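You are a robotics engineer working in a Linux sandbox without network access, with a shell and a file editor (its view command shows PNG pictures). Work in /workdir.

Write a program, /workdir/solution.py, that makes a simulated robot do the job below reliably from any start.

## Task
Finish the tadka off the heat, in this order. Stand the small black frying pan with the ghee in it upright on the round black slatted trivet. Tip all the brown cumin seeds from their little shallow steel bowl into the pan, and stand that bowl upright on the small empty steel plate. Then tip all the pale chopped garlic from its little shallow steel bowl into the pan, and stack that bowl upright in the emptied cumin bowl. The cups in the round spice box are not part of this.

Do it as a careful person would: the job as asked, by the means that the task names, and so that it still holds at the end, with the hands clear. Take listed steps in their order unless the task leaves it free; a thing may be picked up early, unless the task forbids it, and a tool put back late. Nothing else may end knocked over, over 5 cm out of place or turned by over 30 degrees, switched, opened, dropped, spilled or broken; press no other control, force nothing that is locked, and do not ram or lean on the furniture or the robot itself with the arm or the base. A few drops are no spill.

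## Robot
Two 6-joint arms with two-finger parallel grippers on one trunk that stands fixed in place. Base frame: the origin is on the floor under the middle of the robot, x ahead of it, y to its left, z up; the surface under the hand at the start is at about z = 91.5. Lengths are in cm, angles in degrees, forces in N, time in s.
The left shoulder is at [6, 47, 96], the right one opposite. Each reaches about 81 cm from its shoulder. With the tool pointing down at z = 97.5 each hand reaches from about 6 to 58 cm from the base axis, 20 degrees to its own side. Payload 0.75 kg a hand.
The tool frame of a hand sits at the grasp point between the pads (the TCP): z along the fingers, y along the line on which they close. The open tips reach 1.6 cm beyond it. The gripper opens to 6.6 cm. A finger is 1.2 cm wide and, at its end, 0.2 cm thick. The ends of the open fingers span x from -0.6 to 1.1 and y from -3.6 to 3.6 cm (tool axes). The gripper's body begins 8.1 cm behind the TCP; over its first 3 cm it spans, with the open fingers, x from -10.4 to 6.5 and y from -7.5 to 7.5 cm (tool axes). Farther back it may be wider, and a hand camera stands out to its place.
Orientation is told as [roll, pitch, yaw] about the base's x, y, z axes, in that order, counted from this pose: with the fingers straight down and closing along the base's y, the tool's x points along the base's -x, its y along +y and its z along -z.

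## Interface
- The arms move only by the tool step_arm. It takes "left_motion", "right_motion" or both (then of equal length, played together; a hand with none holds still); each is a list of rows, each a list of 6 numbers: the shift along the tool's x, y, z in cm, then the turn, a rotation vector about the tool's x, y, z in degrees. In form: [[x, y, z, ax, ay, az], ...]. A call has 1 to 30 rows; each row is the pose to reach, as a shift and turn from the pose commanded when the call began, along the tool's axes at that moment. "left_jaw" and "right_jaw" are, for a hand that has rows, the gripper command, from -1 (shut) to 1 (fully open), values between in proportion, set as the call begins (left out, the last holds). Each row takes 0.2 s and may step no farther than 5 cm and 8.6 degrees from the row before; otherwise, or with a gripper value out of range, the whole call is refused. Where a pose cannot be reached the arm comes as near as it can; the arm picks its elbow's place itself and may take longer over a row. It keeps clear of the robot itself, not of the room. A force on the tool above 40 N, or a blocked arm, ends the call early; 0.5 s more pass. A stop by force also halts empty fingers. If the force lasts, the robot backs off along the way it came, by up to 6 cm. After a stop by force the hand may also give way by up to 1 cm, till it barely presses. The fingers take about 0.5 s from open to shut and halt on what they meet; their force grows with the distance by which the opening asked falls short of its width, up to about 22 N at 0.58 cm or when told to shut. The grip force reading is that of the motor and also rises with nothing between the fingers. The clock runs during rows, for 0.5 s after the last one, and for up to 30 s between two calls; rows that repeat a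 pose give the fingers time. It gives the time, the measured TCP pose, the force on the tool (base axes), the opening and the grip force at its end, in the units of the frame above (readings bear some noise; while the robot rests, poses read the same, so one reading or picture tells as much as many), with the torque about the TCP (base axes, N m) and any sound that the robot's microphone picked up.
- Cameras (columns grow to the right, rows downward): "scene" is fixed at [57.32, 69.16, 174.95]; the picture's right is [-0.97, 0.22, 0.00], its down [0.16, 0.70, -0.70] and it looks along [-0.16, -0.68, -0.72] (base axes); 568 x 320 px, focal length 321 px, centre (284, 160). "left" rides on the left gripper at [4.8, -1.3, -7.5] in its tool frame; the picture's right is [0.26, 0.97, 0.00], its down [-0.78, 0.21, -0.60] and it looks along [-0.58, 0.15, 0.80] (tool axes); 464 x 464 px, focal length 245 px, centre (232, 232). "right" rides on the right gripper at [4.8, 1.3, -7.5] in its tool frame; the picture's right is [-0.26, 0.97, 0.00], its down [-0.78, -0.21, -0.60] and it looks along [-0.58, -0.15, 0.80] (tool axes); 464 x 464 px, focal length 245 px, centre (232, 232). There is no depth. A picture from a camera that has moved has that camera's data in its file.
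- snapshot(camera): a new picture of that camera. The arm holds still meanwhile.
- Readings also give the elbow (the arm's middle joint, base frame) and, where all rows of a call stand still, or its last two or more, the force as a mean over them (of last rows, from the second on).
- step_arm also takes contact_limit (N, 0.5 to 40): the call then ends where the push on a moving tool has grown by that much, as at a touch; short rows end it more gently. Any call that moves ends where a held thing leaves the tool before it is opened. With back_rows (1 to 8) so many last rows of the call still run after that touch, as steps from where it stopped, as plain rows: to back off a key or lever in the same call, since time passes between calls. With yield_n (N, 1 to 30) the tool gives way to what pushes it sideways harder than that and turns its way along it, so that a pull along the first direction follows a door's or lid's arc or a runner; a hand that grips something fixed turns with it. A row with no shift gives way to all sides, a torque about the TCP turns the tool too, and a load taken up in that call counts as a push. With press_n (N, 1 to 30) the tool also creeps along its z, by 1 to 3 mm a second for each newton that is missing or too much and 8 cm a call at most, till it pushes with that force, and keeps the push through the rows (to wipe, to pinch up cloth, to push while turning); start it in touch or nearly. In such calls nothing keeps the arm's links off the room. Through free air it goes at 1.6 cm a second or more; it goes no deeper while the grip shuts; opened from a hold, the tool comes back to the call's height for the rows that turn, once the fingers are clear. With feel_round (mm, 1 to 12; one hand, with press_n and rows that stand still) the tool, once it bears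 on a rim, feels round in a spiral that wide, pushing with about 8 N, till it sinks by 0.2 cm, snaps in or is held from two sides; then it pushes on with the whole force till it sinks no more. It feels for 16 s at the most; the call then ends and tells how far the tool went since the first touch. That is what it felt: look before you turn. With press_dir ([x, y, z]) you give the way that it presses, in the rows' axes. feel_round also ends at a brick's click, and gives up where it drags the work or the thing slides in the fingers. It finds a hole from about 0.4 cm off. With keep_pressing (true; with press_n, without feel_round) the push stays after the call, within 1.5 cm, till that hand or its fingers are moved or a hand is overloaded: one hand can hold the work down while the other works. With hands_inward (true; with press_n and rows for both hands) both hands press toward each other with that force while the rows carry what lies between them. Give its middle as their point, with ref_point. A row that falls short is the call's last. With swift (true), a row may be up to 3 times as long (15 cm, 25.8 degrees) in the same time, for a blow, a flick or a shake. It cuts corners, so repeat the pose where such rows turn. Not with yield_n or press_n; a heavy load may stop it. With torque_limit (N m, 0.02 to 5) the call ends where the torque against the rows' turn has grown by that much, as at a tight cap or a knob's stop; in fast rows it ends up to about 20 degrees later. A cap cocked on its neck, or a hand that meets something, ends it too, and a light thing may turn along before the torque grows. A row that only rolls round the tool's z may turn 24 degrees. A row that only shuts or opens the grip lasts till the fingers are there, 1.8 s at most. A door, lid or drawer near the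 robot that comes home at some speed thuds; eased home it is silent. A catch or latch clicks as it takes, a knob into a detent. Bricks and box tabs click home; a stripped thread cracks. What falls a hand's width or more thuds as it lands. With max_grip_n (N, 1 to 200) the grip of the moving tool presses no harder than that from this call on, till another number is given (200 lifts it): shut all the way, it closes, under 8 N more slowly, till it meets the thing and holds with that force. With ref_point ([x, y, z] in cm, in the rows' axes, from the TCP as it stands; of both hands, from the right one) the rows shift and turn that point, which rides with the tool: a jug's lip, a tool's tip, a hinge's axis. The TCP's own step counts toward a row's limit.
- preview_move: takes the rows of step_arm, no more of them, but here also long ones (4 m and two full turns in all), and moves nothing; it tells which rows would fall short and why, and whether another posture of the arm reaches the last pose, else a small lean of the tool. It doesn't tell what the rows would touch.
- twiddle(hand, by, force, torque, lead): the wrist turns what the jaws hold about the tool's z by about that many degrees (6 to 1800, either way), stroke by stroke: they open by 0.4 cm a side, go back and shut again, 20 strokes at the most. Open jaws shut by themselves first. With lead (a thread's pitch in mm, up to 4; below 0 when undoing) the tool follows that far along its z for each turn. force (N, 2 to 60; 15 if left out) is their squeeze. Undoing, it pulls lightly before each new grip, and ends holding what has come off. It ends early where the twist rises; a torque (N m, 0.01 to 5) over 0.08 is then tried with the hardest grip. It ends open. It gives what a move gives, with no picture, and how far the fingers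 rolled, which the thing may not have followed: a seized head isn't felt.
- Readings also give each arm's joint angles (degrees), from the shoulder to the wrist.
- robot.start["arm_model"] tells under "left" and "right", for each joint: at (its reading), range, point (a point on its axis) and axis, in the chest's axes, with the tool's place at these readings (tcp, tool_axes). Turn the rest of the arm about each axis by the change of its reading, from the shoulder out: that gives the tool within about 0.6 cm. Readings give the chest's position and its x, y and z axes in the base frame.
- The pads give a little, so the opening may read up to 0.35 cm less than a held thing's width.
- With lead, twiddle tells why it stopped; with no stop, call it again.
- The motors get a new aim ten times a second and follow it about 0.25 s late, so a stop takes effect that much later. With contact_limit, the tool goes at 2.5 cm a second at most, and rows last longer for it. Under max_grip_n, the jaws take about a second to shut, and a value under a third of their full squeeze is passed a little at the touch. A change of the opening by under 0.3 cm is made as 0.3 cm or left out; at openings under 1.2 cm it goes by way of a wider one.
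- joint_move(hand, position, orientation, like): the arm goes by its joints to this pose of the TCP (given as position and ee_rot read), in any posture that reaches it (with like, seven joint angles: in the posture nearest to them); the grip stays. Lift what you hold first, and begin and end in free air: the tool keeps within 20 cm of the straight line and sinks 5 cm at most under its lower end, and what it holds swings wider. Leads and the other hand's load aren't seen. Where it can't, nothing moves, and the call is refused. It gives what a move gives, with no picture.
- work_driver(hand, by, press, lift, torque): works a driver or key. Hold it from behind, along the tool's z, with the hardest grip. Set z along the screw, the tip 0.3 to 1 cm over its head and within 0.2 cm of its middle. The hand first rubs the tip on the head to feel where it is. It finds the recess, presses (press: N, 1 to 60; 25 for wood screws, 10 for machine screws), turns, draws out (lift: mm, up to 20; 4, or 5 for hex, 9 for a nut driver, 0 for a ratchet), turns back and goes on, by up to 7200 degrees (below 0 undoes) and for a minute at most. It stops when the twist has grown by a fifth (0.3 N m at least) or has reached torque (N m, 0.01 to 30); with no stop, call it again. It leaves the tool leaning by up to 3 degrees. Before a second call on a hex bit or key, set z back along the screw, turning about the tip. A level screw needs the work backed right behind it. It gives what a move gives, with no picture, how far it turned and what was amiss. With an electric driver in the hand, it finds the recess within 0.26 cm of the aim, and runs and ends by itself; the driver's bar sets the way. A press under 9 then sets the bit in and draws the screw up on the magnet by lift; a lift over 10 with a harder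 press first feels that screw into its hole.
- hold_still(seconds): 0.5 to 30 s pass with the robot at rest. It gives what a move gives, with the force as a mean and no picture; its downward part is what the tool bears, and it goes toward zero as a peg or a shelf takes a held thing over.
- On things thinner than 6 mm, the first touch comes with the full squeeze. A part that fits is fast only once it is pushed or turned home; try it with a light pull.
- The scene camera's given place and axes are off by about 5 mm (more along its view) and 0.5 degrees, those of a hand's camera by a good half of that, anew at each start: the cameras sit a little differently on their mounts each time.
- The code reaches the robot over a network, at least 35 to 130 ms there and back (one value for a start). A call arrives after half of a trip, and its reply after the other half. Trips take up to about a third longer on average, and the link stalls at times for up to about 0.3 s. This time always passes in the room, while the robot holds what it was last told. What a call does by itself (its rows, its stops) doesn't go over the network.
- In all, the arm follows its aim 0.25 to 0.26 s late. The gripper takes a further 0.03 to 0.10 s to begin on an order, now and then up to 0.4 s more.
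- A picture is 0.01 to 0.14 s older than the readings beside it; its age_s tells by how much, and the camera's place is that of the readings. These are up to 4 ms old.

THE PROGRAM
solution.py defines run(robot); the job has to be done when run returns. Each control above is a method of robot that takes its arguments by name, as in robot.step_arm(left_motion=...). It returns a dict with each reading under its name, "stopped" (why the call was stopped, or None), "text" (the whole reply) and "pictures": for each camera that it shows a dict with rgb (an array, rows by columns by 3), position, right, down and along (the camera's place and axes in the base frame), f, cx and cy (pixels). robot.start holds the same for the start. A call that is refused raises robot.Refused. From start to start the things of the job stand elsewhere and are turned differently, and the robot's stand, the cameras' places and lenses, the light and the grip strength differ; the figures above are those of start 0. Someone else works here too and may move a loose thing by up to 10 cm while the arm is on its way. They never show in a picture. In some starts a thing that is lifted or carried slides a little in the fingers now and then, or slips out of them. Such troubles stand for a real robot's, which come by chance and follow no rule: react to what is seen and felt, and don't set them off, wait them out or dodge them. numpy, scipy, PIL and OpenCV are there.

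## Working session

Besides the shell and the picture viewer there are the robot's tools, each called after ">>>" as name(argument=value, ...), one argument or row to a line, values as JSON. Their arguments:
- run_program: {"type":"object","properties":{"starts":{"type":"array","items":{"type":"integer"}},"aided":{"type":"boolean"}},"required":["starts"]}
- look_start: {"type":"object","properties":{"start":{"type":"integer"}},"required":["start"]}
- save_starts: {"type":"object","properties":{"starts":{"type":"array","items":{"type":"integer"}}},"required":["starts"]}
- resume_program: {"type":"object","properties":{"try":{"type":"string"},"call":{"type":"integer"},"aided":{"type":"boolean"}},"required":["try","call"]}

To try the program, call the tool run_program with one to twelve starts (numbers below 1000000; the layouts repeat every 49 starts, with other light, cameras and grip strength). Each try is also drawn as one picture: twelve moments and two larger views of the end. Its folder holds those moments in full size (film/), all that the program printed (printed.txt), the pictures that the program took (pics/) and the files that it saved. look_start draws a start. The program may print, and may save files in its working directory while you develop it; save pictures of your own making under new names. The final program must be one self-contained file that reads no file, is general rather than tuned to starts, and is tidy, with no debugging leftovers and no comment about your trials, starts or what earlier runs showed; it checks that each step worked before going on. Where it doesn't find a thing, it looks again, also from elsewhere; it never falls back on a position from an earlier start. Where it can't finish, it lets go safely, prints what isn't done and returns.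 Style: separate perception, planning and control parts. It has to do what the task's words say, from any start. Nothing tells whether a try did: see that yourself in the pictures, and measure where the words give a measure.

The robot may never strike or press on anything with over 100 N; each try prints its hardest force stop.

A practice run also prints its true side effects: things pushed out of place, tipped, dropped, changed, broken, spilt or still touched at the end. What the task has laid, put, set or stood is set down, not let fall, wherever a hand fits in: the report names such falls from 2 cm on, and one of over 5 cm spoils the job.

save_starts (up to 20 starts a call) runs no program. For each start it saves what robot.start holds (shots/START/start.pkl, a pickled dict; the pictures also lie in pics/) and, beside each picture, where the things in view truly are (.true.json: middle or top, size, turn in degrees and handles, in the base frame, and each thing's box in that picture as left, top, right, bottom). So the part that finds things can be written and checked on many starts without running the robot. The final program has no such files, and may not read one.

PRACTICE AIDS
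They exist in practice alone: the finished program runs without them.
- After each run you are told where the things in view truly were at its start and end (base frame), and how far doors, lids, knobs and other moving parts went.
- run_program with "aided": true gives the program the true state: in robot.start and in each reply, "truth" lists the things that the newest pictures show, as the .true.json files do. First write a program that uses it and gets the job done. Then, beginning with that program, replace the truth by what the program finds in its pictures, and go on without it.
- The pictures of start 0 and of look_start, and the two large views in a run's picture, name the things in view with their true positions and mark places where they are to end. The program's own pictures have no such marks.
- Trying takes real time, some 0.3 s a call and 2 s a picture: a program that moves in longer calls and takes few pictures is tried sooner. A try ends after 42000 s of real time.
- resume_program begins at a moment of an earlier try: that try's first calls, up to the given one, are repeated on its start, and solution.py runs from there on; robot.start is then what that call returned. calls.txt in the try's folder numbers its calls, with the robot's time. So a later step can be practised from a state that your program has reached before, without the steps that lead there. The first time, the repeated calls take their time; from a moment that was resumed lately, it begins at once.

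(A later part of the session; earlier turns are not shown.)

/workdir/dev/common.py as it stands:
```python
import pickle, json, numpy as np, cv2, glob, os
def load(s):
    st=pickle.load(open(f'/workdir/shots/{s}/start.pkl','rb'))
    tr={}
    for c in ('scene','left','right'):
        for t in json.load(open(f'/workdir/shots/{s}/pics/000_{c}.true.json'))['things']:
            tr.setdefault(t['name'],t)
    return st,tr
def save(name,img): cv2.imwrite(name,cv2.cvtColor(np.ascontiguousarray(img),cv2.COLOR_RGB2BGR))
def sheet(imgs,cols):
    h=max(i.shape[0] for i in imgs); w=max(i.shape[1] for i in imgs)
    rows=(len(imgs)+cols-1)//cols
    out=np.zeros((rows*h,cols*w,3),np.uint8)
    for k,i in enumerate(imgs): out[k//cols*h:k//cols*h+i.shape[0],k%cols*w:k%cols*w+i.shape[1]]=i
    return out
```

View /workdir/dev/sheet0.png

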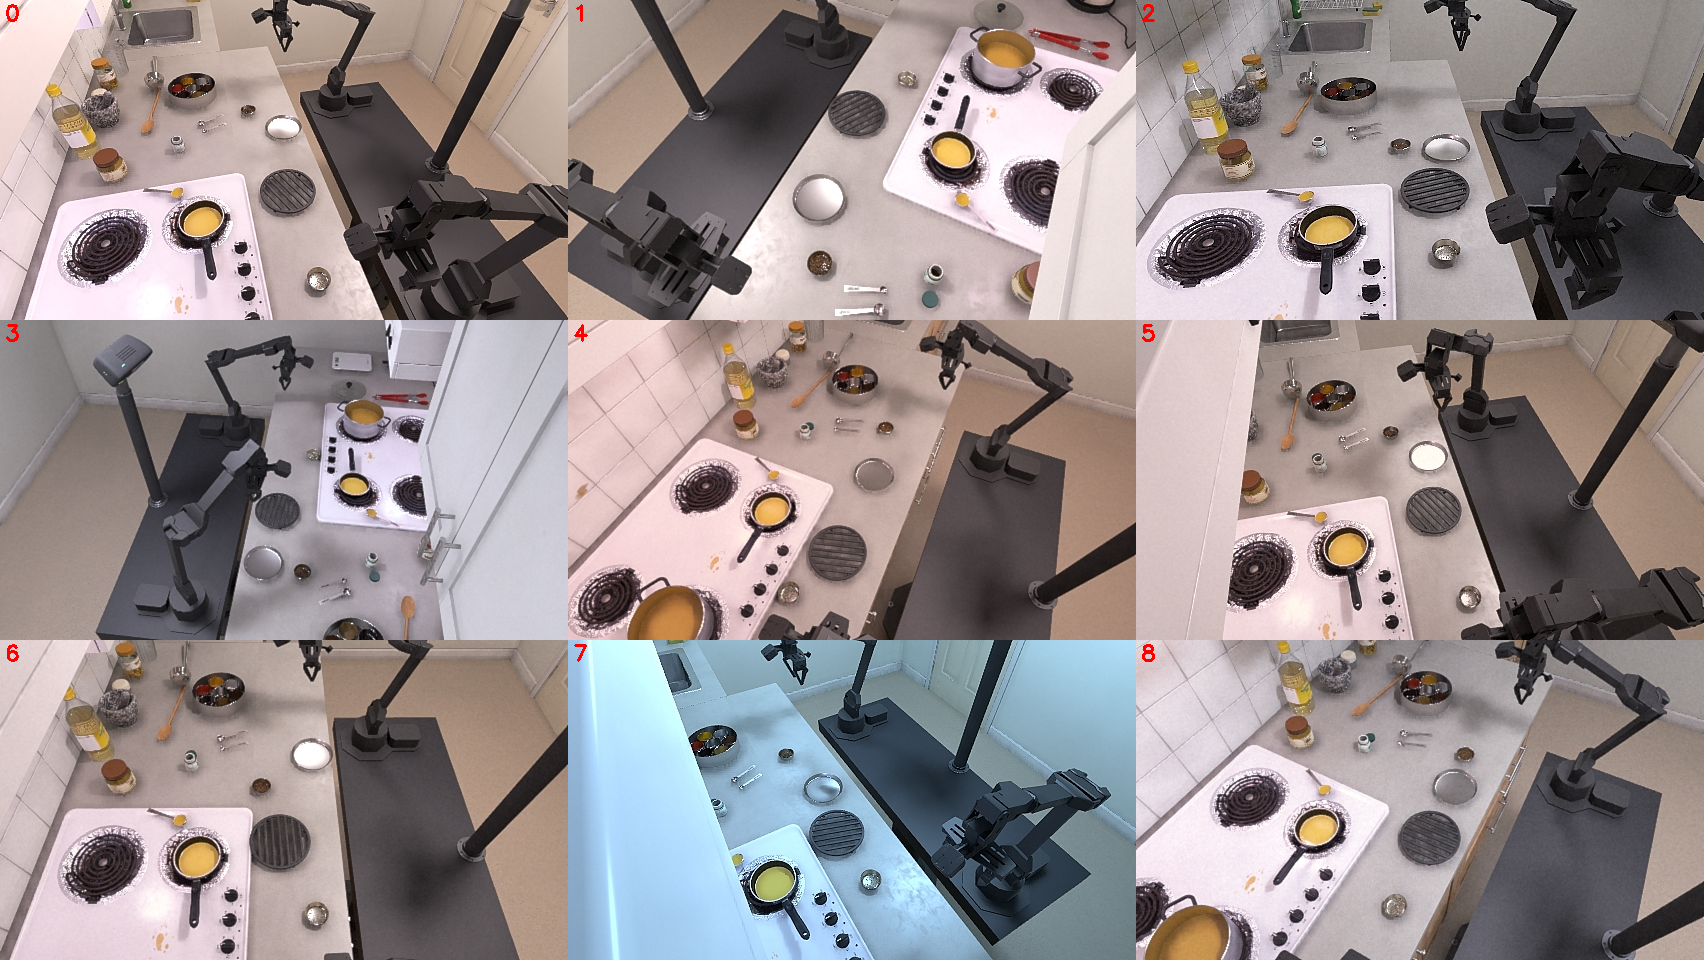

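View /workdir/dev/sheet1.png

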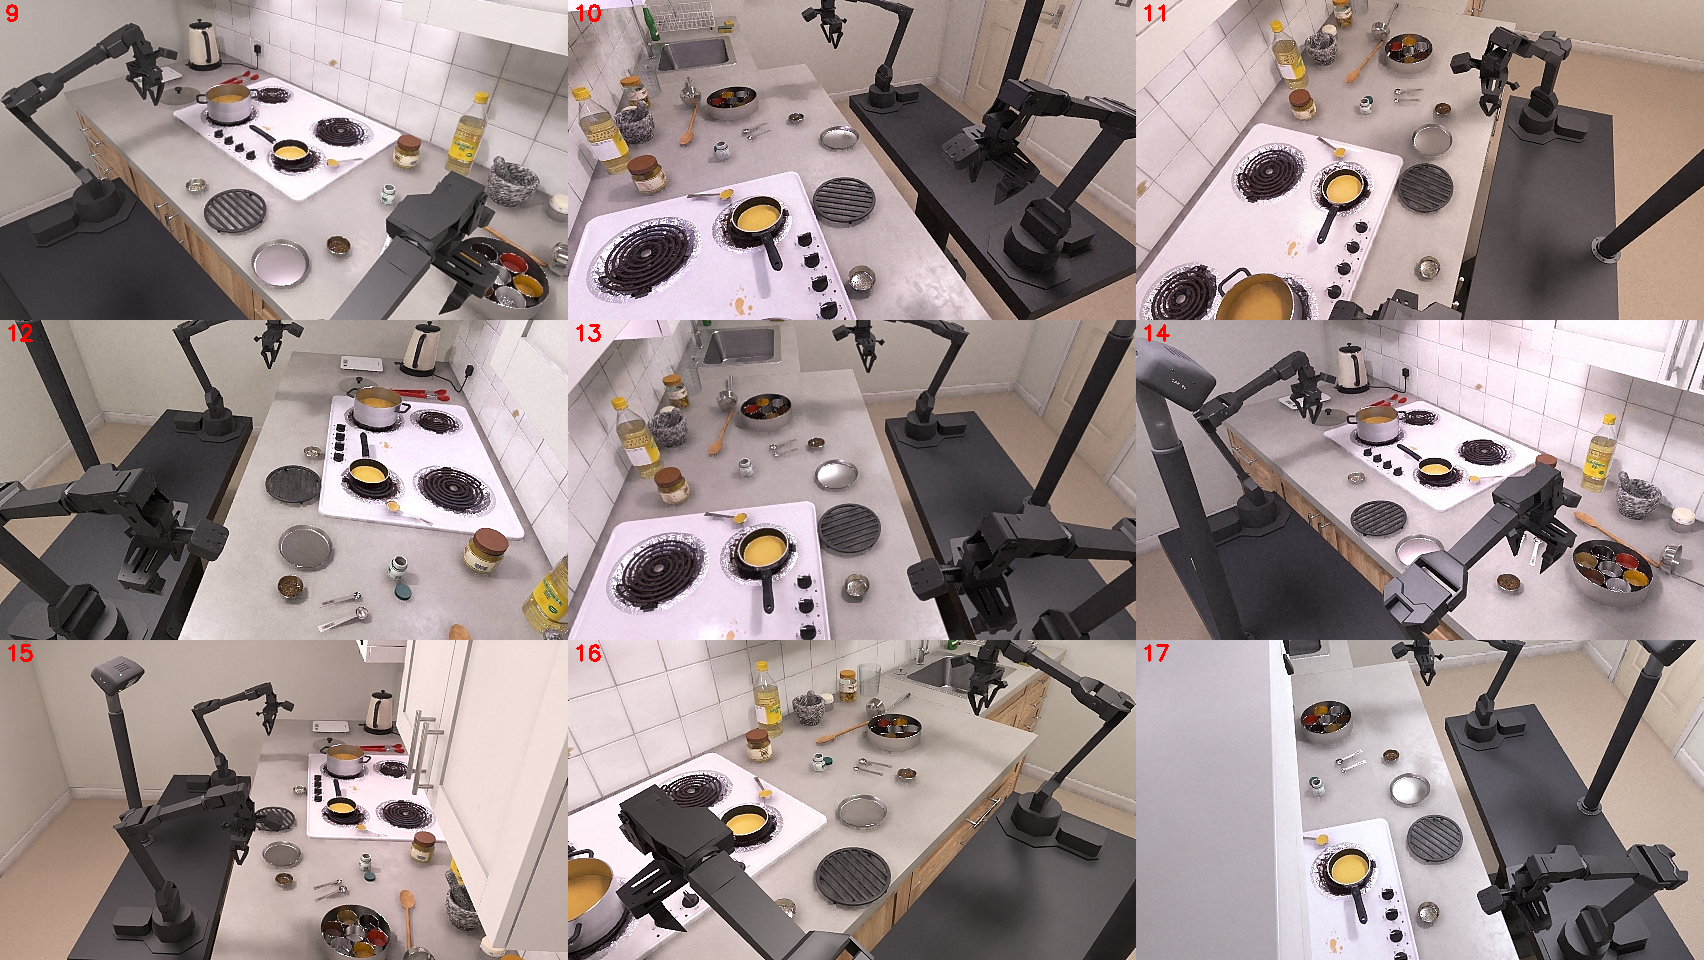

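View /workdir/dev/sheet2.png

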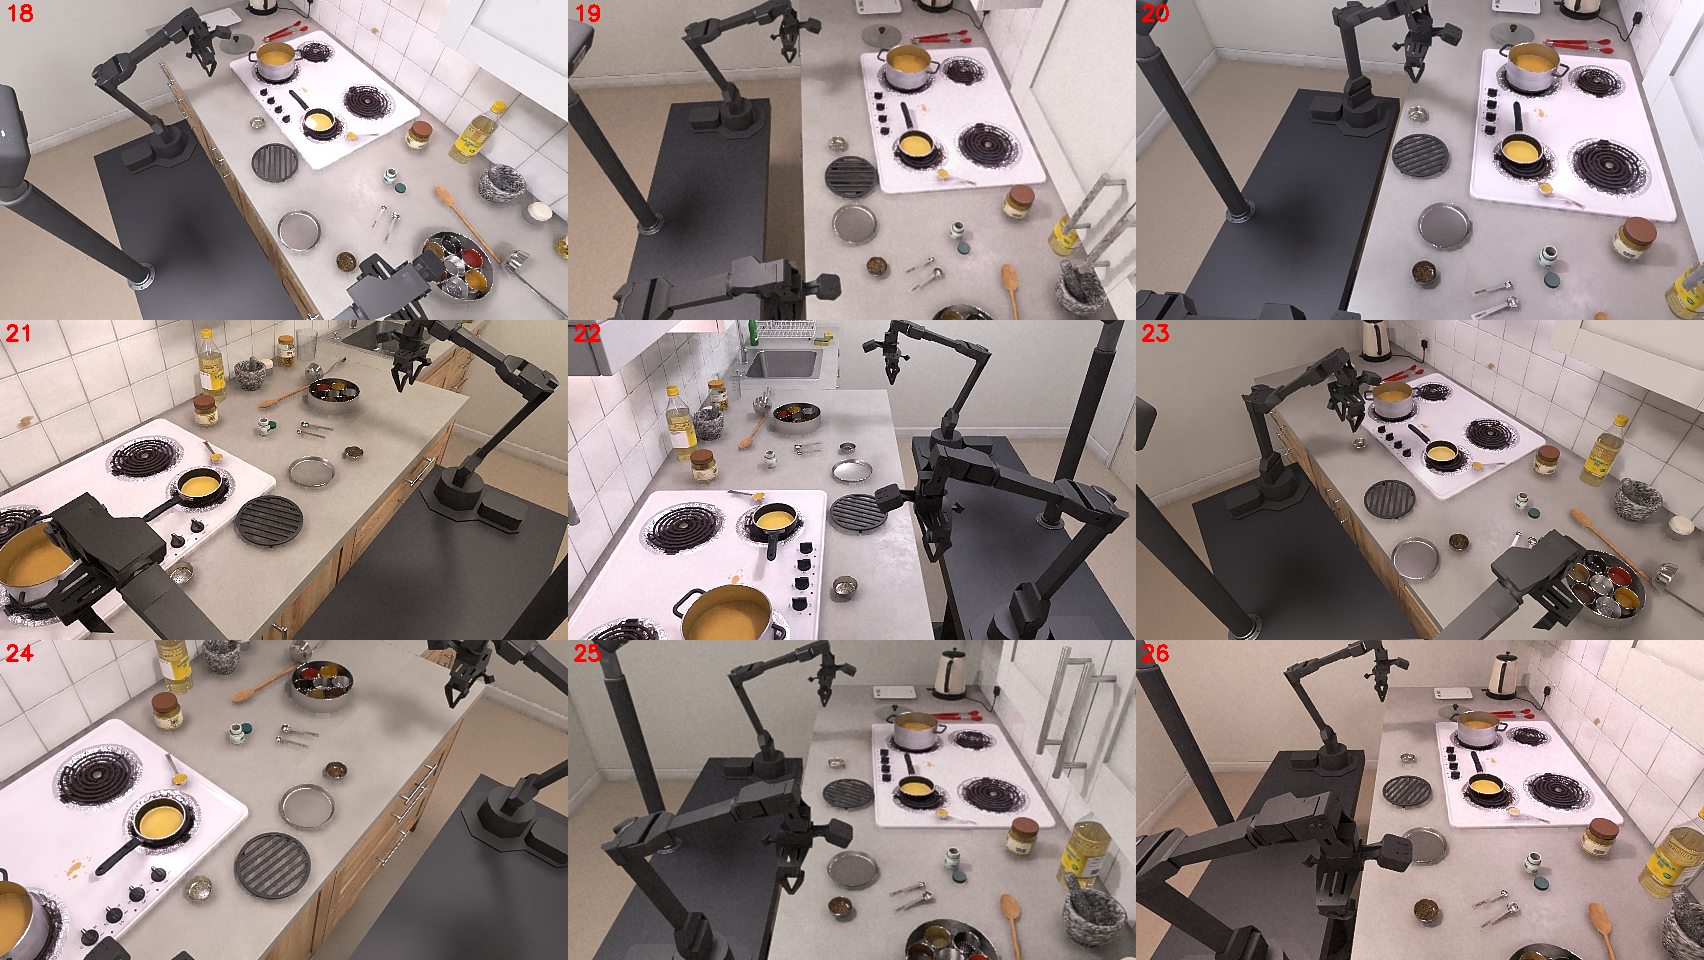

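View /workdir/dev/sheet3.png

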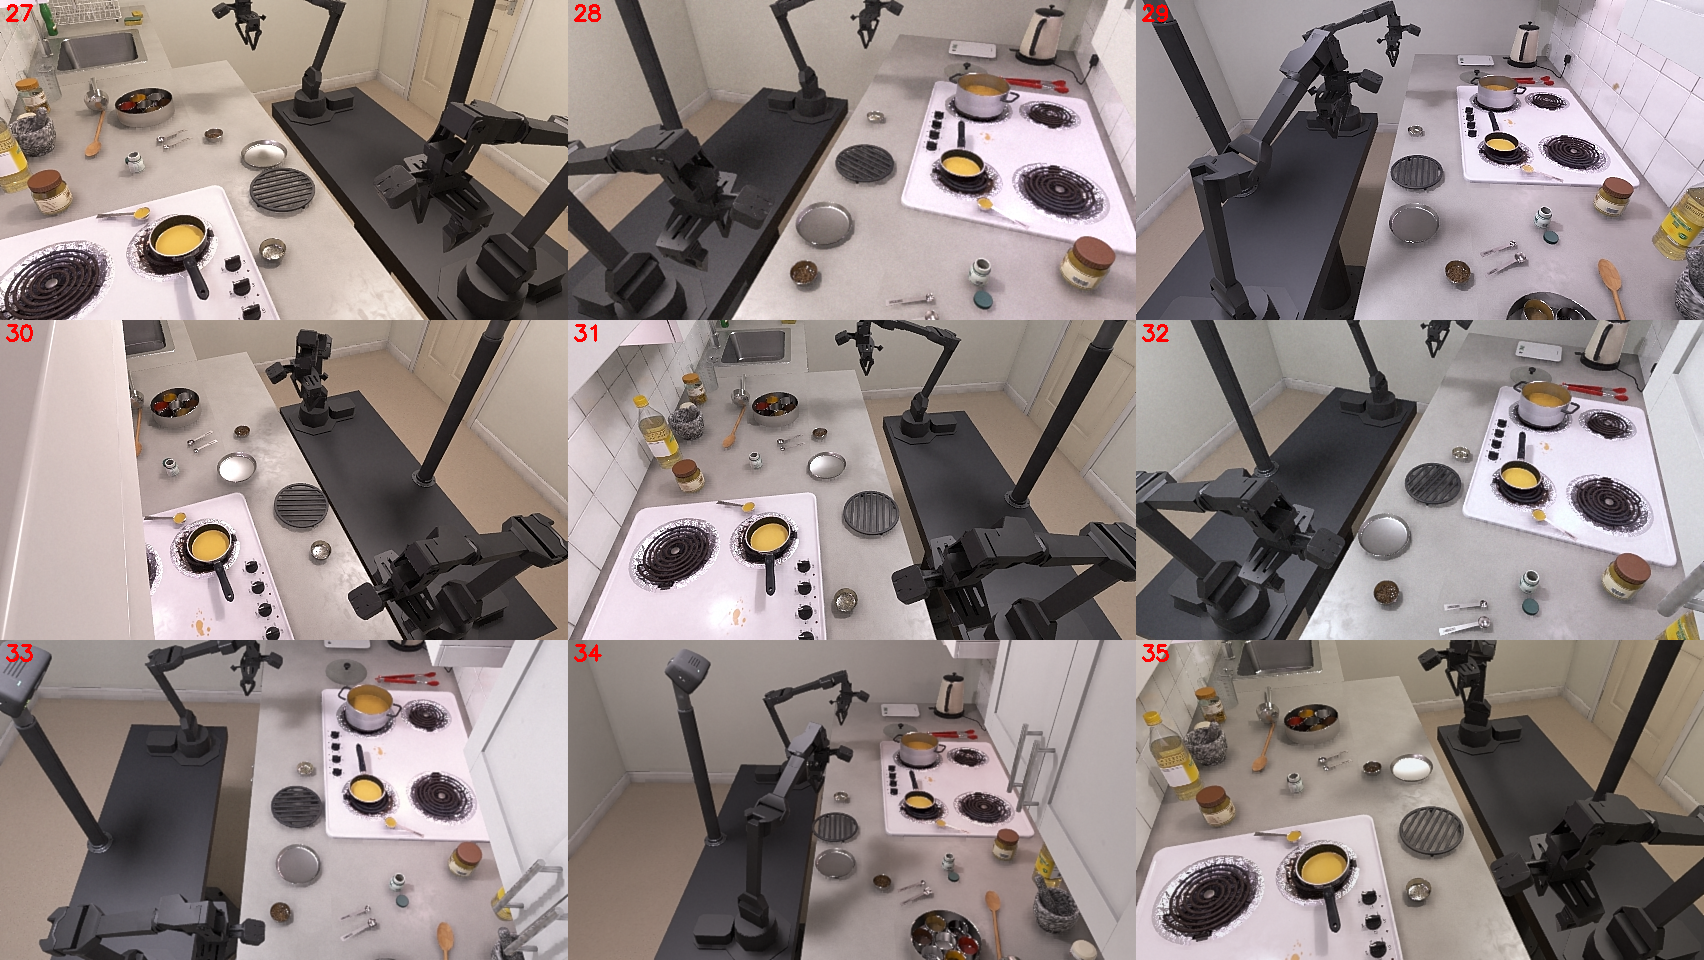

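```bash
cd /workdir; cat > dev/lib0.py <<'E'
import numpy as np, cv2, pickle
from scipy.spatial.transform import Rotation as Rot
R0=np.diag([-1.,1.,-1.])
def rot_of(rpy): return Rot.from_euler('xyz',rpy,degrees=True).as_matrix()@R0
def rpy_of(R): return Rot.from_matrix(R@R0).as_euler('xyz',degrees=True)
def rv(v): return Rot.from_rotvec(np.asarray(v,float),degrees=True).as_matrix()
def Rz(a): return rv([0,0,a])
def Ry(a): return rv([0,a,0])
def Rx(a): return rv([a,0,0])
def tool(az,tilt,roll=0): return Rz(az)@Ry(-tilt)@R0@Rz(roll)
class Arm:
    def __init__(s,robot,side):
        s.r=robot; s.side=side; s.read(robot.start); s.cp=s.p.copy(); s.cR=s.R.copy(); s.jaw=1
    def read(s,o):
        s.o=o; s.p=np.array(o[s.side+'_position']); s.R=rot_of(o[s.side+'_ee_rot']); s.gap=o[s.side+'_finger_gap']; s.q=o[s.side+'_joint angles']; s.f=o[s.side+'_force']
    def go(s,p,R=None,jaw=None,step=3,ang=6,hold=0,**kw):
        p=np.asarray(p,float); R=s.cR if R is None else R
        d=s.cR.T@(p-s.cp); w=Rot.from_matrix(s.cR.T@R).as_rotvec(degrees=True)
        n=int(max(1,np.ceil(np.linalg.norm(d)/step),np.ceil(np.linalg.norm(w)/ang)))
        if n+hold>30:
            s.go((p+s.cp)/2,s.cR@rv(w/2),jaw,step,ang,**kw); return s.go(p,R,jaw,step,ang,hold,**kw)
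        rows=[list(map(float,np.r_[d,w]*min(k,n)/n)) for k in range(1,n+hold+1)]
        a={s.side+'_motion':rows}
        if jaw is not None: a[s.side+'_jaw']=jaw
        o=s.r.step_arm(**a,**kw); s.read(o); s.cp=p; s.cR=R
        print(s.side,'t',o['time_s'],'cmd',p.round(2),'err',(s.p-p).round(2),Rot.from_matrix(s.R@R.T).as_rotvec(degrees=True).round(1),'q',s.q,'f',s.f,'gap',s.gap,o['stopped'],list(o.get('pictures',{})))
        return o
def truth(o): return {t['name']:t for t in o.get('truth',[])}
E
cat dev/lib0.py > solution.py; cat >> solution.py <<'E'
def run(robot):
    T=truth(robot.start); L=Arm(robot,'left'); R=Arm(robot,'right')
    log=[]
    def snap(c):
        o=robot.snapshot(camera=c); log.append(o); return o
    c=np.array(T['cumin bowl']['centre']); g=np.array(T['garlic bowl']['centre'])
    o=R.go(c+[0,0,12],tool(0,0)); print(o['text']); print(o.keys())
    o=snap('right'); print(o['text'])
    R.go(c+[0,0,5],tool(0,0)); snap('right')
    R.go(c+[-5,0,4],tool(0,0)); snap('right')
    R.go(c+[-6,0,3],tool(0,45)); snap('right')
    R.go(c+[-6,0,3],tool(0,45),jaw=-1,hold=3); snap('right');snap('scene')
    R.go(c+[-6,0,15],tool(0,0),jaw=1)
    L.go(g+[0,0,12],tool(0,0)); snap('left')
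    L.go(g+[0,0,5],tool(0,0)); snap('left')
    L.go(g+[-6,0,3],tool(0,45)); snap('left')
    L.go(g+[-6,0,20],tool(0,0))
    h=np.array(T['small frying pan']['handles'][0])
    L.go(h+[-8,3,10],tool(-20,30)); snap('left')
    L.go(h+[-3,3,6],tool(-60,30)); snap('left'); snap('scene')
    print(robot.preview_move(left_motion=[[0,0,30,0,0,0]]))
    pickle.dump(log,open('log.pkl','wb'))
E
```

```text
(no output)
```

>>> run_program(
  starts=[0],
  aided=true,
)

```text
start 0: the program ran to its end; ended at 24 s after 25 calls; force stops 0; side effects: none; picture: runs/003_start0/film.png
truly, at the start (base frame, cm): small frying pan middle [67.2, 19.3, 95.7], turned 96.0 degrees; trivet middle [40.5, 5.9, 92.4], turned -65.0 degrees; cumin bowl middle [46.4, -38.7, 92.6], turned -86.0 degrees; chilli plate middle [34.5, -25.7, 92.3], turned 80.0 degrees; garlic bowl middle [39.8, 36.5, 92.6], turned 4.0 degrees; front left knob middle [58.1, 42.2, 93.2], turned to 0.0 degrees (shut 0.0, open 180.0); back left knob middle [58.1, 35.7, 93.2], turned to 0.0 degrees (shut 0.0, open 180.0); garam masala cup middle [61.8, -55.1, 93.7], turned -90.0 degrees; back right knob middle [58.1, 29.2, 93.2], turned to 0.0 degrees (shut 0.0, open 180.0); measuring teaspoon middle [62.0, -37.1, 91.7], turned -152.0 degrees; quarter teaspoon middle [61.0, -32.1, 91.6], turned -158.0 degrees; ground coriander cup middle [66.1, -50.4, 93.7], turned -90.0 degrees; salt cup middle [63.7, -61.2, 93.7], turned -90.0 degrees; top right drawer unit pan drawer middle [50.1, -53.0, 77.8], slid to 0.0 (shut 0.0, open 47.5); front right knob middle [58.1, 22.7, 93.2], turned to 0.0 degrees (shut 0.0, open 180.0)
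truly, at the end (base frame, cm): small frying pan middle [67.2, 19.3, 95.7], turned 96.0 degrees; trivet middle [40.5, 5.9, 92.4], turned -65.0 degrees; cumin bowl middle [46.4, -38.7, 92.6], turned -86.0 degrees; chilli plate middle [34.5, -25.7, 92.3], turned 80.0 degrees; garlic bowl middle [39.8, 36.5, 92.6], turned 4.0 degrees; back right knob middle [58.1, 29.2, 93.2], turned to 0.0 degrees (shut 0.0, open 180.0); front right knob middle [58.1, 22.7, 93.2], turned to 0.0 degrees (shut 0.0, open 180.0); back left knob middle [58.1, 35.7, 93.2], turned to 0.0 degrees (shut 0.0, open 180.0); front left knob middle [58.1, 42.2, 93.2], turned to 0.0 degrees (shut 0.0, open 180.0); front right coil middle [69.3, 11.5, 92.8], turned to -0.0 degrees (shut 0.0, open 100.0); small drip bowl middle [69.5, 11.5, 90.8], turned -90.0 degrees; quarter teaspoon middle [61.0, -32.1, 91.6], turned -158.0 degrees; measuring teaspoon middle [62.0, -37.1, 91.7], turned -152.0 degrees; garam masala cup middle [61.8, -55.1, 93.7], turned -90.0 degrees; ground coriander cup middle [66.1, -50.4, 93.7], turned -90.0 degrees; measuring tablespoon middle [79.4, -2.0, 92.7], turned -23.0 degrees
truly, parts that move: front left knob turns from 0 (shut) to 180 (open) degrees: 0 at the start, 0 to 0 on the way, 0 at the end; back left knob turns from 0 (shut) to 180 (open) degrees: 0 at the start, 0 to 0 on the way, 0 at the end; back right knob turns from 0 (shut) to 180 (open) degrees: 0 at the start, 0 to 0 on the way, 0 at the end; top right drawer unit pan drawer slides from 0 (shut) to 475 (open) mm: 0 at the start, 0 to 0 on the way, 0 at the end; front right knob turns from 0 (shut) to 180 (open) degrees: 0 at the start, 0 to 0 on the way, 0 at the end; front right coil turns from 0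 (shut) to 100 (open) degrees: -0 at the start, -0 to -0 on the way, -0 at the end; front left coil turns from 0 (shut) to 100 (open) degrees: -0 at the start, -0 to -0 on the way, -0 at the end
, 'centre': [40.5, 5.9, 92.4], 'size': [18.0, 18.0, 1.8], 'yaw': -65.0, 'tilt': 0, 'foot_top_z': [91.5, 93.3]}, {'name': 'cumin bowl', 'centre': [46.4, -38.7, 92.6], 'size': [6.2, 6.2, 2.2], 'yaw': -86.0, 'tilt': 0, 'foot_top_z': [91.5, 93.7]}, {'name': 'chilli plate', 'centre': [34.5, -25.7, 92.3], 'size': [14.4, 14.0, 1.5], 'yaw': 80.0, 'tilt': 0, 'foot_top_z': [91.5, 93.0]}, {'name': 'garlic bowl', 'centre': [39.8, 36.5, 92.6], 'size': [6.2, 6.2, 2.2], 'yaw': 4.0, 'tilt': 0, 'foot_top_z': [91.5, 93.7]}, {'name': 'back right knob', 'centre': [58.1, 29.2, 93.2], 'handles': [[58.1, 29.2, 94.0]], 'moves': 'turns', 'axis': [0.0, 0.0, -1.0], 'pivot': [58.1, 29.2, 92.2], 'now': 0.0, 'shut_open': [0.0, 180.0]}, {'name': 'front right knob', 'centre': [58.1, 22.7, 93.2], 'handles': [[58.1, 22.7, 94.0]], 'moves': 'turns', 'axis': [0.0, 0.0, -1.0], 'pivot': [58.1, 22.7, 92.2], 'now': 0.0, 'shut_open': [0.0, 180.0]}, {'name': 'back left knob', 'centre': [58.1, 35.7, 93.2], 'handles': [[58.1, 35.7, 94.0]], 'moves': 'turns', 'axis': [0.0, 0.0, -1.0], 'pivot': [58.1, 35.7, 92.2], 'now': 0.0, 'shut_open': [0.0, 180.0]}, {'name': 'front left knob', 'centre': [58.1, 42.2, 93.2], 'handles': [[58.1, 42.2, 94.0]], 'moves': 'turns', 'axis': [0.0, 0.0, -1.0], 'pivot': [58.1, 42.2, 92.2], 'now': 0.0, 'shut_open': [0.0, 180.0]}, {'name': 'front right coil', 'centre': [69.3, 11.5, 92.8], 'handles': [[76.7, 11.5, 92.8]], 'moves': 'turns', 'axis': [0.0, -1.0, 0.0], 'pivot': [60.8, 11.5, 92.6], 'now': -0.0, 'shut_open': [0.0, 100.0]}, {'name': 'small drip bowl', 'centre': [69.5, 11.5, 90.8], 'size': [20.3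, 20.3, 3.6], 'yaw': -90.0, 'tilt': 0, 'foot_top_z': [88.9, 92.6]}, {'name': 'quarter teaspoon', 'centre': [61.0, -32.1, 91.6], 'size': [10.3, 1.7, 0.9], 'yaw': -158.0, 'tilt': 5, 'foot_top_z': [90.7, 92.5], 'handles': [[61.0, -32.1, 92.0]]}, {'name': 'measuring teaspoon', 'centre': [62.0, -37.1, 91.7], 'size': [11.8, 2.7, 1.4], 'yaw': -152.0, 'tilt': 7, 'foot_top_z': [90.2, 93.1], 'handles': [[61.5, -37.4, 92.2]]}, {'name': 'garam masala cup', 'centre': [61.8, -55.1, 93.7], 'size': [6.0, 5.8, 3.6], 'yaw': -90.0, 'tilt': 0, 'foot_top_z': [91.9, 95.5]}, {'name': 'ground coriander cup', 'centre': [66.1, -50.4, 93.7], 'size': [6.0, 5.8, 3.6], 'yaw': -90.0, 'tilt': 0, 'foot_top_z': [91.9, 95.5]}, {'name': 'measuring tablespoon', 'centre': [79.4, -2.0, 92.7], 'size': [13.8, 3.8, 2.0], 'yaw': -23.0, 'tilt': 6, 'foot_top_z': [90.9, 94.5], 'handles': [[80.4, -2.5, 93.5]]}], 'pictures': {}}
```

```bash
cd /workdir; ls runs/003_start0 runs/003_start0/pics; cut -c1-420 runs/003_start0/printed.txt | head -70; cat runs/003_start0/calls.txt | head -30
```

```text
runs/003_start0:
calls.txt
film
film.png
log.pkl
pics
printed.txt
solution.py

runs/003_start0/pics:
000_left.json
000_left.png
000_right.json
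000_right.png
000_scene.json
000_scene.png
002_right.json
002_right.png
004_right.json
004_right.png
006_right.json
006_right.png
009_right.json
009_right.png
011_right.json
011_right.png
012_scene.json
012_scene.png
015_left.json
015_left.png
018_left.json
018_left.png
020_left.json
020_left.png
024_left.json
024_left.png
026_left.json
026_left.png
027_scene.json
027_scene.png
right t 2.2 cmd [ 46.4 -38.7 104.6] err [-0.44 -0.34 -0.06] [-0.1  0.5 -0.2] q [11.2, 9.7, 0.0, 80.3, 0.0, 90.5, 11.4] f [-12.5, -3.0, -5.3] gap 6.59 None []
time_s: 2.2
left_position: [30.0, 47.0, 115.84]
left_ee_rot: [0.1, 0.4, 0.1]
left_force: [0.3, -0.3, -1.7]
left_wrist_torque: [0.08, -0.29, 0.04]
left_finger_gap: 6.59
left_grasp_force: 0.1
left_joint angles: [0.1, -19.3, 0.0, 90.8, -0.1, 108.9, 0.1]
left_elbow: [1.71, 47.01, 126.29]
right_position: [45.96, -39.04, 104.54]
right_ee_rot: [-0.1, 0.5, -0.2]
right_force: [-12.5, -3.0, -5.3]
right_wrist_torque: [-0.05, 0.46, 0.03]
right_finger_gap: 6.59
right_grasp_force: 0.1
right_joint angles: [11.2, 9.7, 0.0, 80.3, 0.0, 90.5, 11.4]
right_elbow: [16.7, -44.9, 124.61]
right joints allow a turn about the tool's z of: [160.0, -180.0]
chest position: [0.01, -0.01, 96.0]
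chest axes: [[1.0, 0.0, 0.0], [0.0, 1.0, 0.0], [0.0, 0.0, 1.0]]
dict_keys(['stopped', 'text', 'time_s', 'left_position', 'left_ee_rot', 'left_force', 'left_wrist_torque', 'left_finger_gap', 'left_grasp_force', 'left_joint angles', 'left_elbow', 'right_position', 'right_ee_rot', 'right_force', 'right_wrist_torque', 'right_finger_gap', 'right_grasp_force', 'right_joint angles', 'right_elbow', "right joints allow a turn about the tool's z of", 'chest position', 'chest axes', 'truth'
taken
right t 3.4 cmd [ 46.4 -38.7  97.6] err [ 0.12 -0.2   0.55] [ 0.1 -0.2 -0.1] q [11.3, 11.6, 0.0, 90.1, 0.0, 78.1, 11.4] f [1.8, 0.3, 5.9] gap 6.59 None []
right t 4.5 cmd [ 41.4 -38.7  96.6] err [ 0.31 -0.11 -0.53] [-0.3  1.3 -0.2] q [12.9, 5.0, 0.0, 103.1, 0.0, 73.2, 13.1] f [14.1, 2.2, 0.9] gap 6.59 None []
right t 6.8 cmd [ 40.4 -38.7  95.6] err [ 0.16 -0.21 -0.46] [-0.4  0.8 -0.7] q [22.1, -15.7, 0.0, 140.3, -50.2, 20.9, 64.7] f [12.0, 4.2, -1.1] gap 6.59 None []
right t 8.7 cmd [ 40.4 -38.7  95.6] err [ 0.13 -0.18 -0.41] [-0.6  0.4 -0.4] q [22.2, -15.9, 0.0, 140.6, -51.5, 20.7, 65.7] f [10.7, 3.9, -0.2] gap 0.0 None []
right t 11.0 cmd [ 40.4 -38.7 107.6] err [-0.12  0.03 -0.1 ] [-0.2 -0.5  0.2] q [13.8, -1.5, 0.0, 89.0, -0.3, 92.1, 13.5] f [-11.5, -2.2, -8.0] gap 6.59 None []
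left t 13.0 cmd [ 39.8  36.5 104.6] err [-0.32  0.19 -0.15] [ 0.3  0.4 -0.1] q [17.2, -1.3, 0.0, 94.6, -0.2, 87.3, 17.1] f [-11.4, 4.4, -4.9] gap 6.59 None []
left t 14.3 cmd [39.8 36.5 97.6] err [ 0.01 -0.01  0.52] [ 0.1 -0.4 -0.3] q [17.4, 0.7, 0.0, 104.4, -0.2, 74.6, 17.1] f [0.8, -0.5, 7.0] gap 6.59 None []
left t 16.6 cmd [33.8 36.5 95.6] err [ 0.17  0.17 -0.26] [0.6 0.8 0.8] q [37.2, -26.0, 0.0, 148.0, -53.8, 32.6, 77.9] f [9.9, -7.4, 0.5] gap 6.59 None []
left t 18.9 cmd [ 33.8  36.5 112.6] err [-0.22  0.   -0.16] [ 0.3 -0.5 -0.1] q [21.2, -11.3, 0.0, 90.1, -0.5, 100.9, 20.9] f [-11.1, 3.4, -10.0] gap 6.59 None []
left t 21.3 cmd [ 58.5  29.7 107.2] err [-0.48  0.03 -0.21] [ 0.4  0.7 -0.1] q [18.1, 18.4, 0.0, 68.1, 0.9, 64.4, -2.2] f [-18.9, 5.0, -7.7] gap 6.59 None []
left t 23.4 cmd [ 63.5  29.7 103.2] err [-0.12  0.02 -0.14] [0.6 0.3 0.1] q [9.6, 39.4, 0.0, 40.8, 22.3, 80.8, -50.2] f [-28.8, 4.4, -10.4] gap 6.59 None []
{'stopped': None, 'text': 'left hand would fall short: row 1 (row 1: joint 2 at its end (1 is at the shoulder); short by 9.1 cm and 0.0 degrees; no clear posture reaches the last pose from here; it does with the tool turned by [-9.0, -27.0, 10.0] degrees about the base axes)', 'left hand would fall short': 'row 1 (row 1: joint 2 at its end (1 is at the shoulder); short by 9.1 cm and 0.0 degrees; no clear posture reac
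1 2.2 s step_arm
2 2.2 s snapshot
3 3.4 s step_arm
4 3.5 s snapshot
5 4.5 s step_arm
6 4.6 s snapshot
7 6.8 s step_arm
8 6.9 s snapshot
9 8.7 s step_arm
10 8.8 s snapshot
11 8.8 s snapshot
12 11.0 s step_arm
13 13.0 s step_arm
14 13.1 s snapshot
15 14.3 s step_arm
16 14.4 s snapshot
17 16.6 s step_arm
18 16.7 s snapshot
19 18.9 s step_arm
20 21.3 s step_arm
21 21.4 s snapshot
22 23.4 s step_arm
23 23.4 s snapshot
24 23.5 s snapshot
25 23.6 s preview_move
```

```bash
cd /workdir/dev; python3 -c "
from common import *
L=pickle.load(open('../runs/003_start0/log.pkl','rb'))
ims=[list(o['pictures'].values())[0]['rgb'] for o in L]
print([i.shape for i in ims])
save('a.png',sheet([i for i in ims if i.shape[0]==464],4))
"
```

```text
[(464, 464, 3), (464, 464, 3), (464, 464, 3), (464, 464, 3), (464, 464, 3), (320, 568, 3), (464, 464, 3), (464, 464, 3), (464, 464, 3), (464, 464, 3), (464, 464, 3), (320, 568, 3)]
```

View /workdir/dev/a.png

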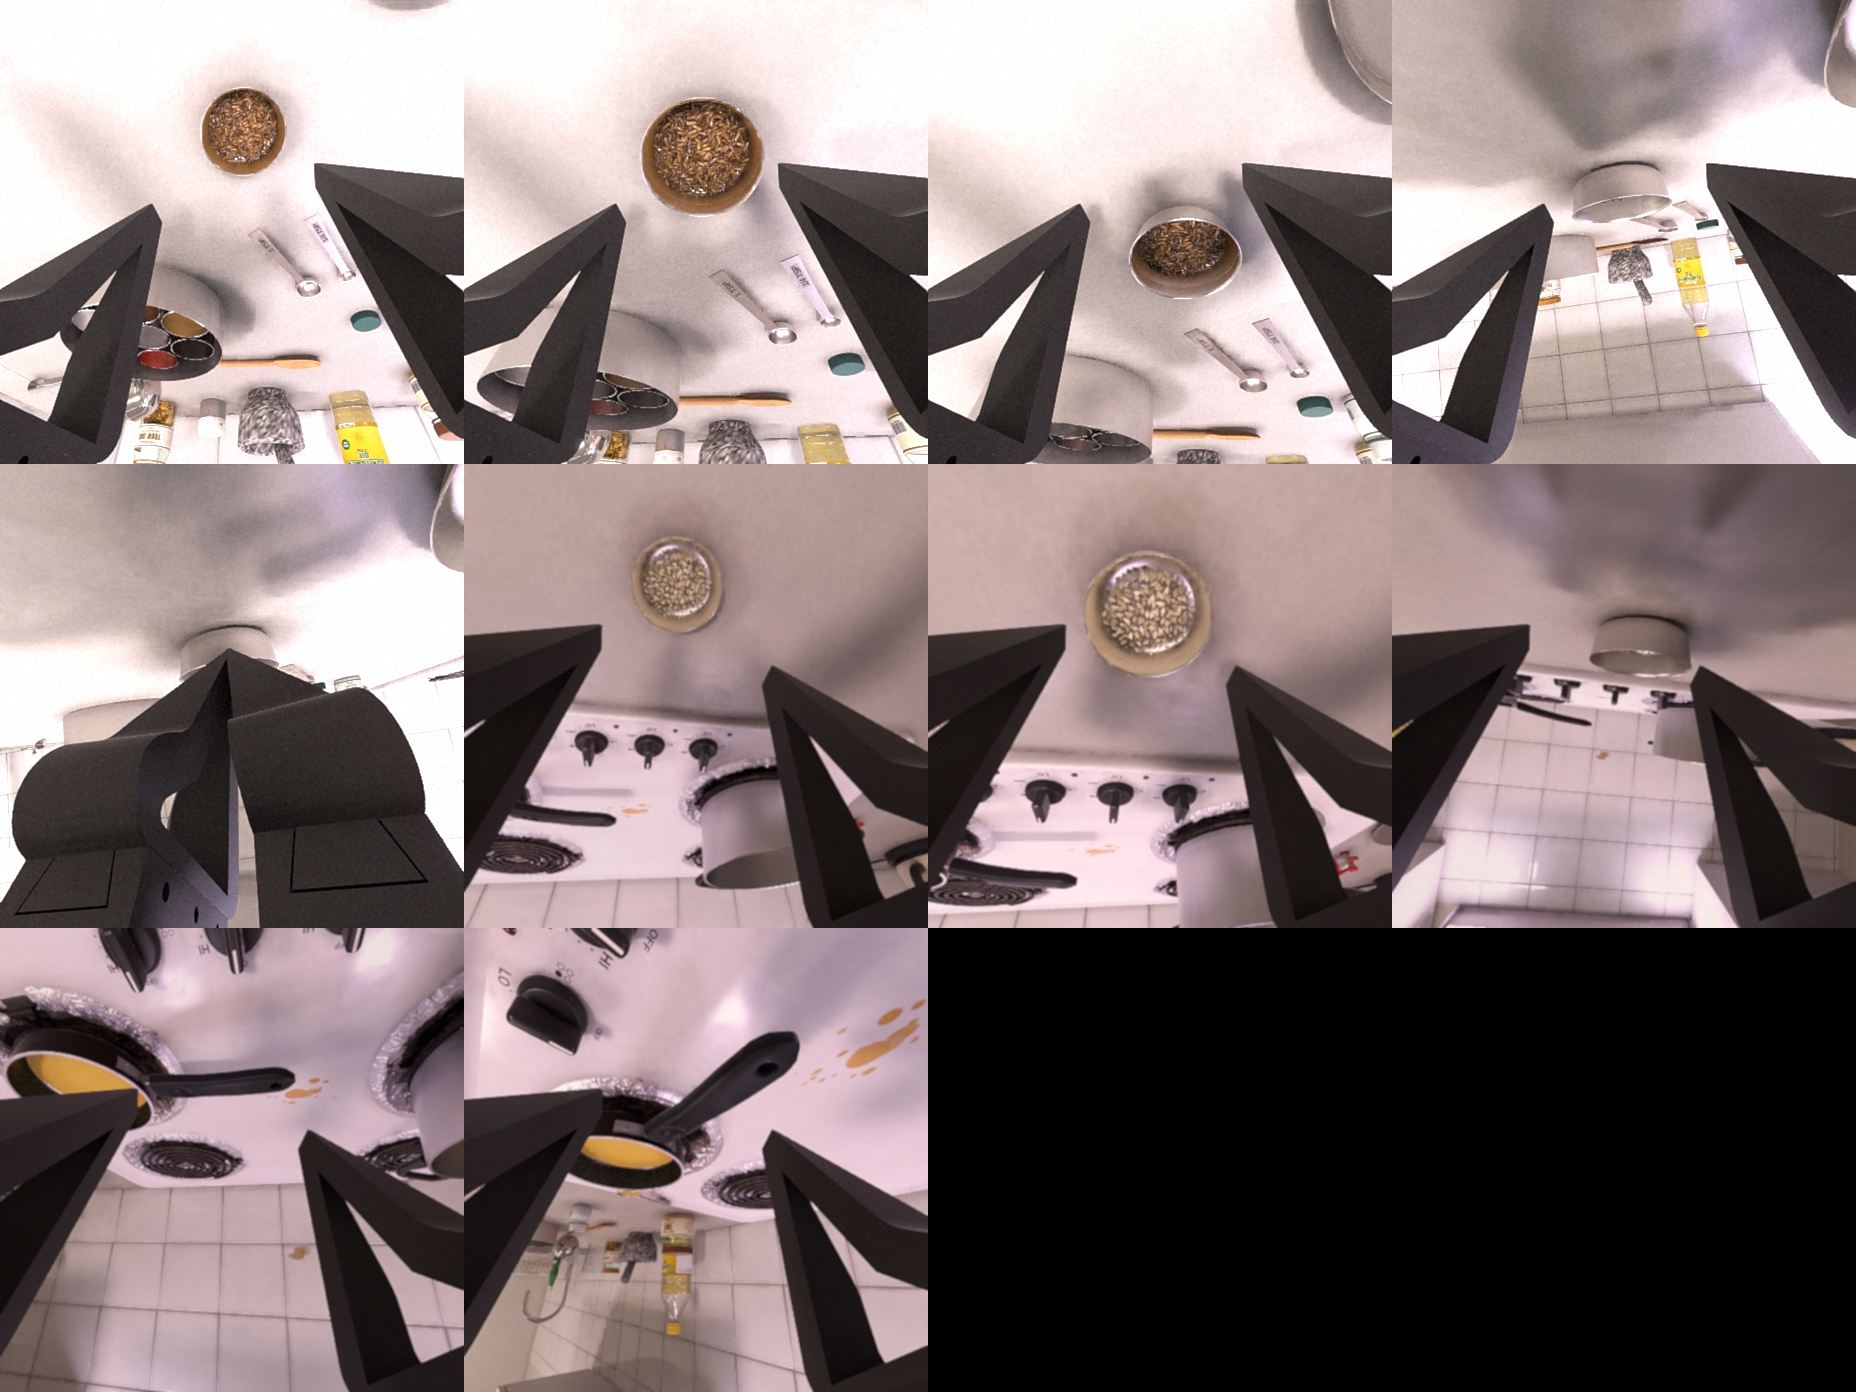

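```bash
cd /workdir/dev; python3 -c "
from common import *
L=pickle.load(open('../runs/003_start0/log.pkl','rb'))
ims=[list(o['pictures'].values())[0]['rgb'] for o in L]
def z(i,x,y,r=80): return cv2.resize(ims[i][y-r:y+r,x-r:x+r],(560,560),interpolation=cv2.INTER_CUBIC)
save('a.png',sheet([z(1,238,155),z(2,258,250),z(3,228,190),z(7,220,150),z(8,248,180),z(10,220,180,130)],3))
for o in L:
    p=list(o['pictures'].values())[0]; print({k:v for k,v in p.items() if k!='rgb'})
print(L[0].keys())
"
```

```text
{'position': array([ 41.28, -37.63, 112.04]), 'right': array([ 0.2583,  0.9661, -0.0036]), 'down': array([ 0.7804, -0.2064,  0.5901]), 'along': array([ 0.5694, -0.1552, -0.8073]), 'f': 244.6, 'cx': 232.0, 'cy': 232.0, 'age_s': 0.032}
{'position': array([ 41.69, -37.52, 105.56]), 'right': array([0.2581, 0.9661, 0.0022]), 'down': array([ 0.773 , -0.2079,  0.5994]), 'along': array([ 0.5796, -0.1531, -0.8005]), 'f': 244.6, 'cx': 232.0, 'cy': 232.0, 'age_s': 0.036}
{'position': array([ 37.  , -37.4 , 103.59]), 'right': array([ 0.2591,  0.9658, -0.0106]), 'down': array([ 0.7883, -0.2052,  0.58  ]), 'along': array([ 0.558 , -0.1587, -0.8146]), 'f': 244.6, 'cx': 232.0, 'cy': 232.0, 'age_s': 0.05}
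{'position': array([ 31.92, -37.44,  97.13]), 'right': array([0.1914, 0.9668, 0.1691]), 'down': array([ 0.137 , -0.197 ,  0.9708]), 'along': array([ 0.9719, -0.1626, -0.1701]), 'f': 244.6, 'cx': 232.0, 'cy': 232.0, 'age_s': 0.032}
{'position': array([ 31.91, -37.44,  97.12]), 'right': array([0.1884, 0.9674, 0.1694]), 'down': array([ 0.1324, -0.1959,  0.9717]), 'along': array([ 0.9731, -0.1606, -0.165 ]), 'f': 244.6, 'cx': 232.0, 'cy': 232.0, 'age_s': 0.023}
{'position': array([ 57.32,  69.16, 174.95]), 'right': array([-0.9744,  0.2247,  0.    ]), 'down': array([ 0.1615,  0.7004, -0.6953]), 'along': array([-0.1563, -0.6775, -0.7187]), 'f': 320.7, 'cx': 284.0, 'cy': 160.0, 'age_s': 0.078}
{'position': array([ 34.71,  35.18, 111.83]), 'right': array([-0.2532,  0.9674,  0.0074]), 'down': array([0.7806, 0.1998, 0.5921]), 'along': array([ 0.5714,  0.1557, -0.8058]), 'f': 244.6, 'cx': 232.0, 'cy': 232.0, 'age_s': 0.043}
{'position': array([ 34.9 ,  35.08, 105.47]), 'right': array([-2.515e-01,  9.678e-01, -6.000e-04]), 'down': array([0.7727, 0.2011, 0.6021]), 'along': array([ 0.5829,  0.151 , -0.7984]), 'f': 244.6, 'cx': 232.0, 'cy': 232.0, 'age_s': 0.024}
{'position': array([25.28, 35.09, 97.23]), 'right': array([-0.1926,  0.9668, -0.1681]), 'down': array([0.1346, 0.1957, 0.9714]), 'along': array([ 0.972 ,  0.1644, -0.1678]), 'f': 244.6, 'cx': 232.0, 'cy': 232.0, 'age_s': 0.049}
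{'position': array([ 50.21,  31.03, 111.08]), 'right': array([ 0.1214,  0.9849, -0.1232]), 'down': array([0.4315, 0.0594, 0.9002]), 'along': array([ 0.8939, -0.1624, -0.4177]), 'f': 244.6, 'cx': 232.0, 'cy': 232.0, 'age_s': 0.022}
{'position': array([ 58.33,  35.7 , 107.15]), 'right': array([ 0.7257,  0.6767, -0.1242]), 'down': array([ 0.3695, -0.2312,  0.9   ]), 'along': array([ 0.5803, -0.699 , -0.4179]), 'f': 244.6, 'cx': 232.0, 'cy': 232.0, 'age_s': 0.037}
{'position': array([ 57.32,  69.16, 174.95]), 'right': array([-0.9744,  0.2247,  0.    ]), 'down': array([ 0.1615,  0.7004, -0.6953]), 'along': array([-0.1563, -0.6775, -0.7187]), 'f': 320.7, 'cx': 284.0, 'cy': 160.0, 'age_s': 0.046}
dict_keys(['stopped', 'text', 'taken', 'truth', 'pictures'])
```

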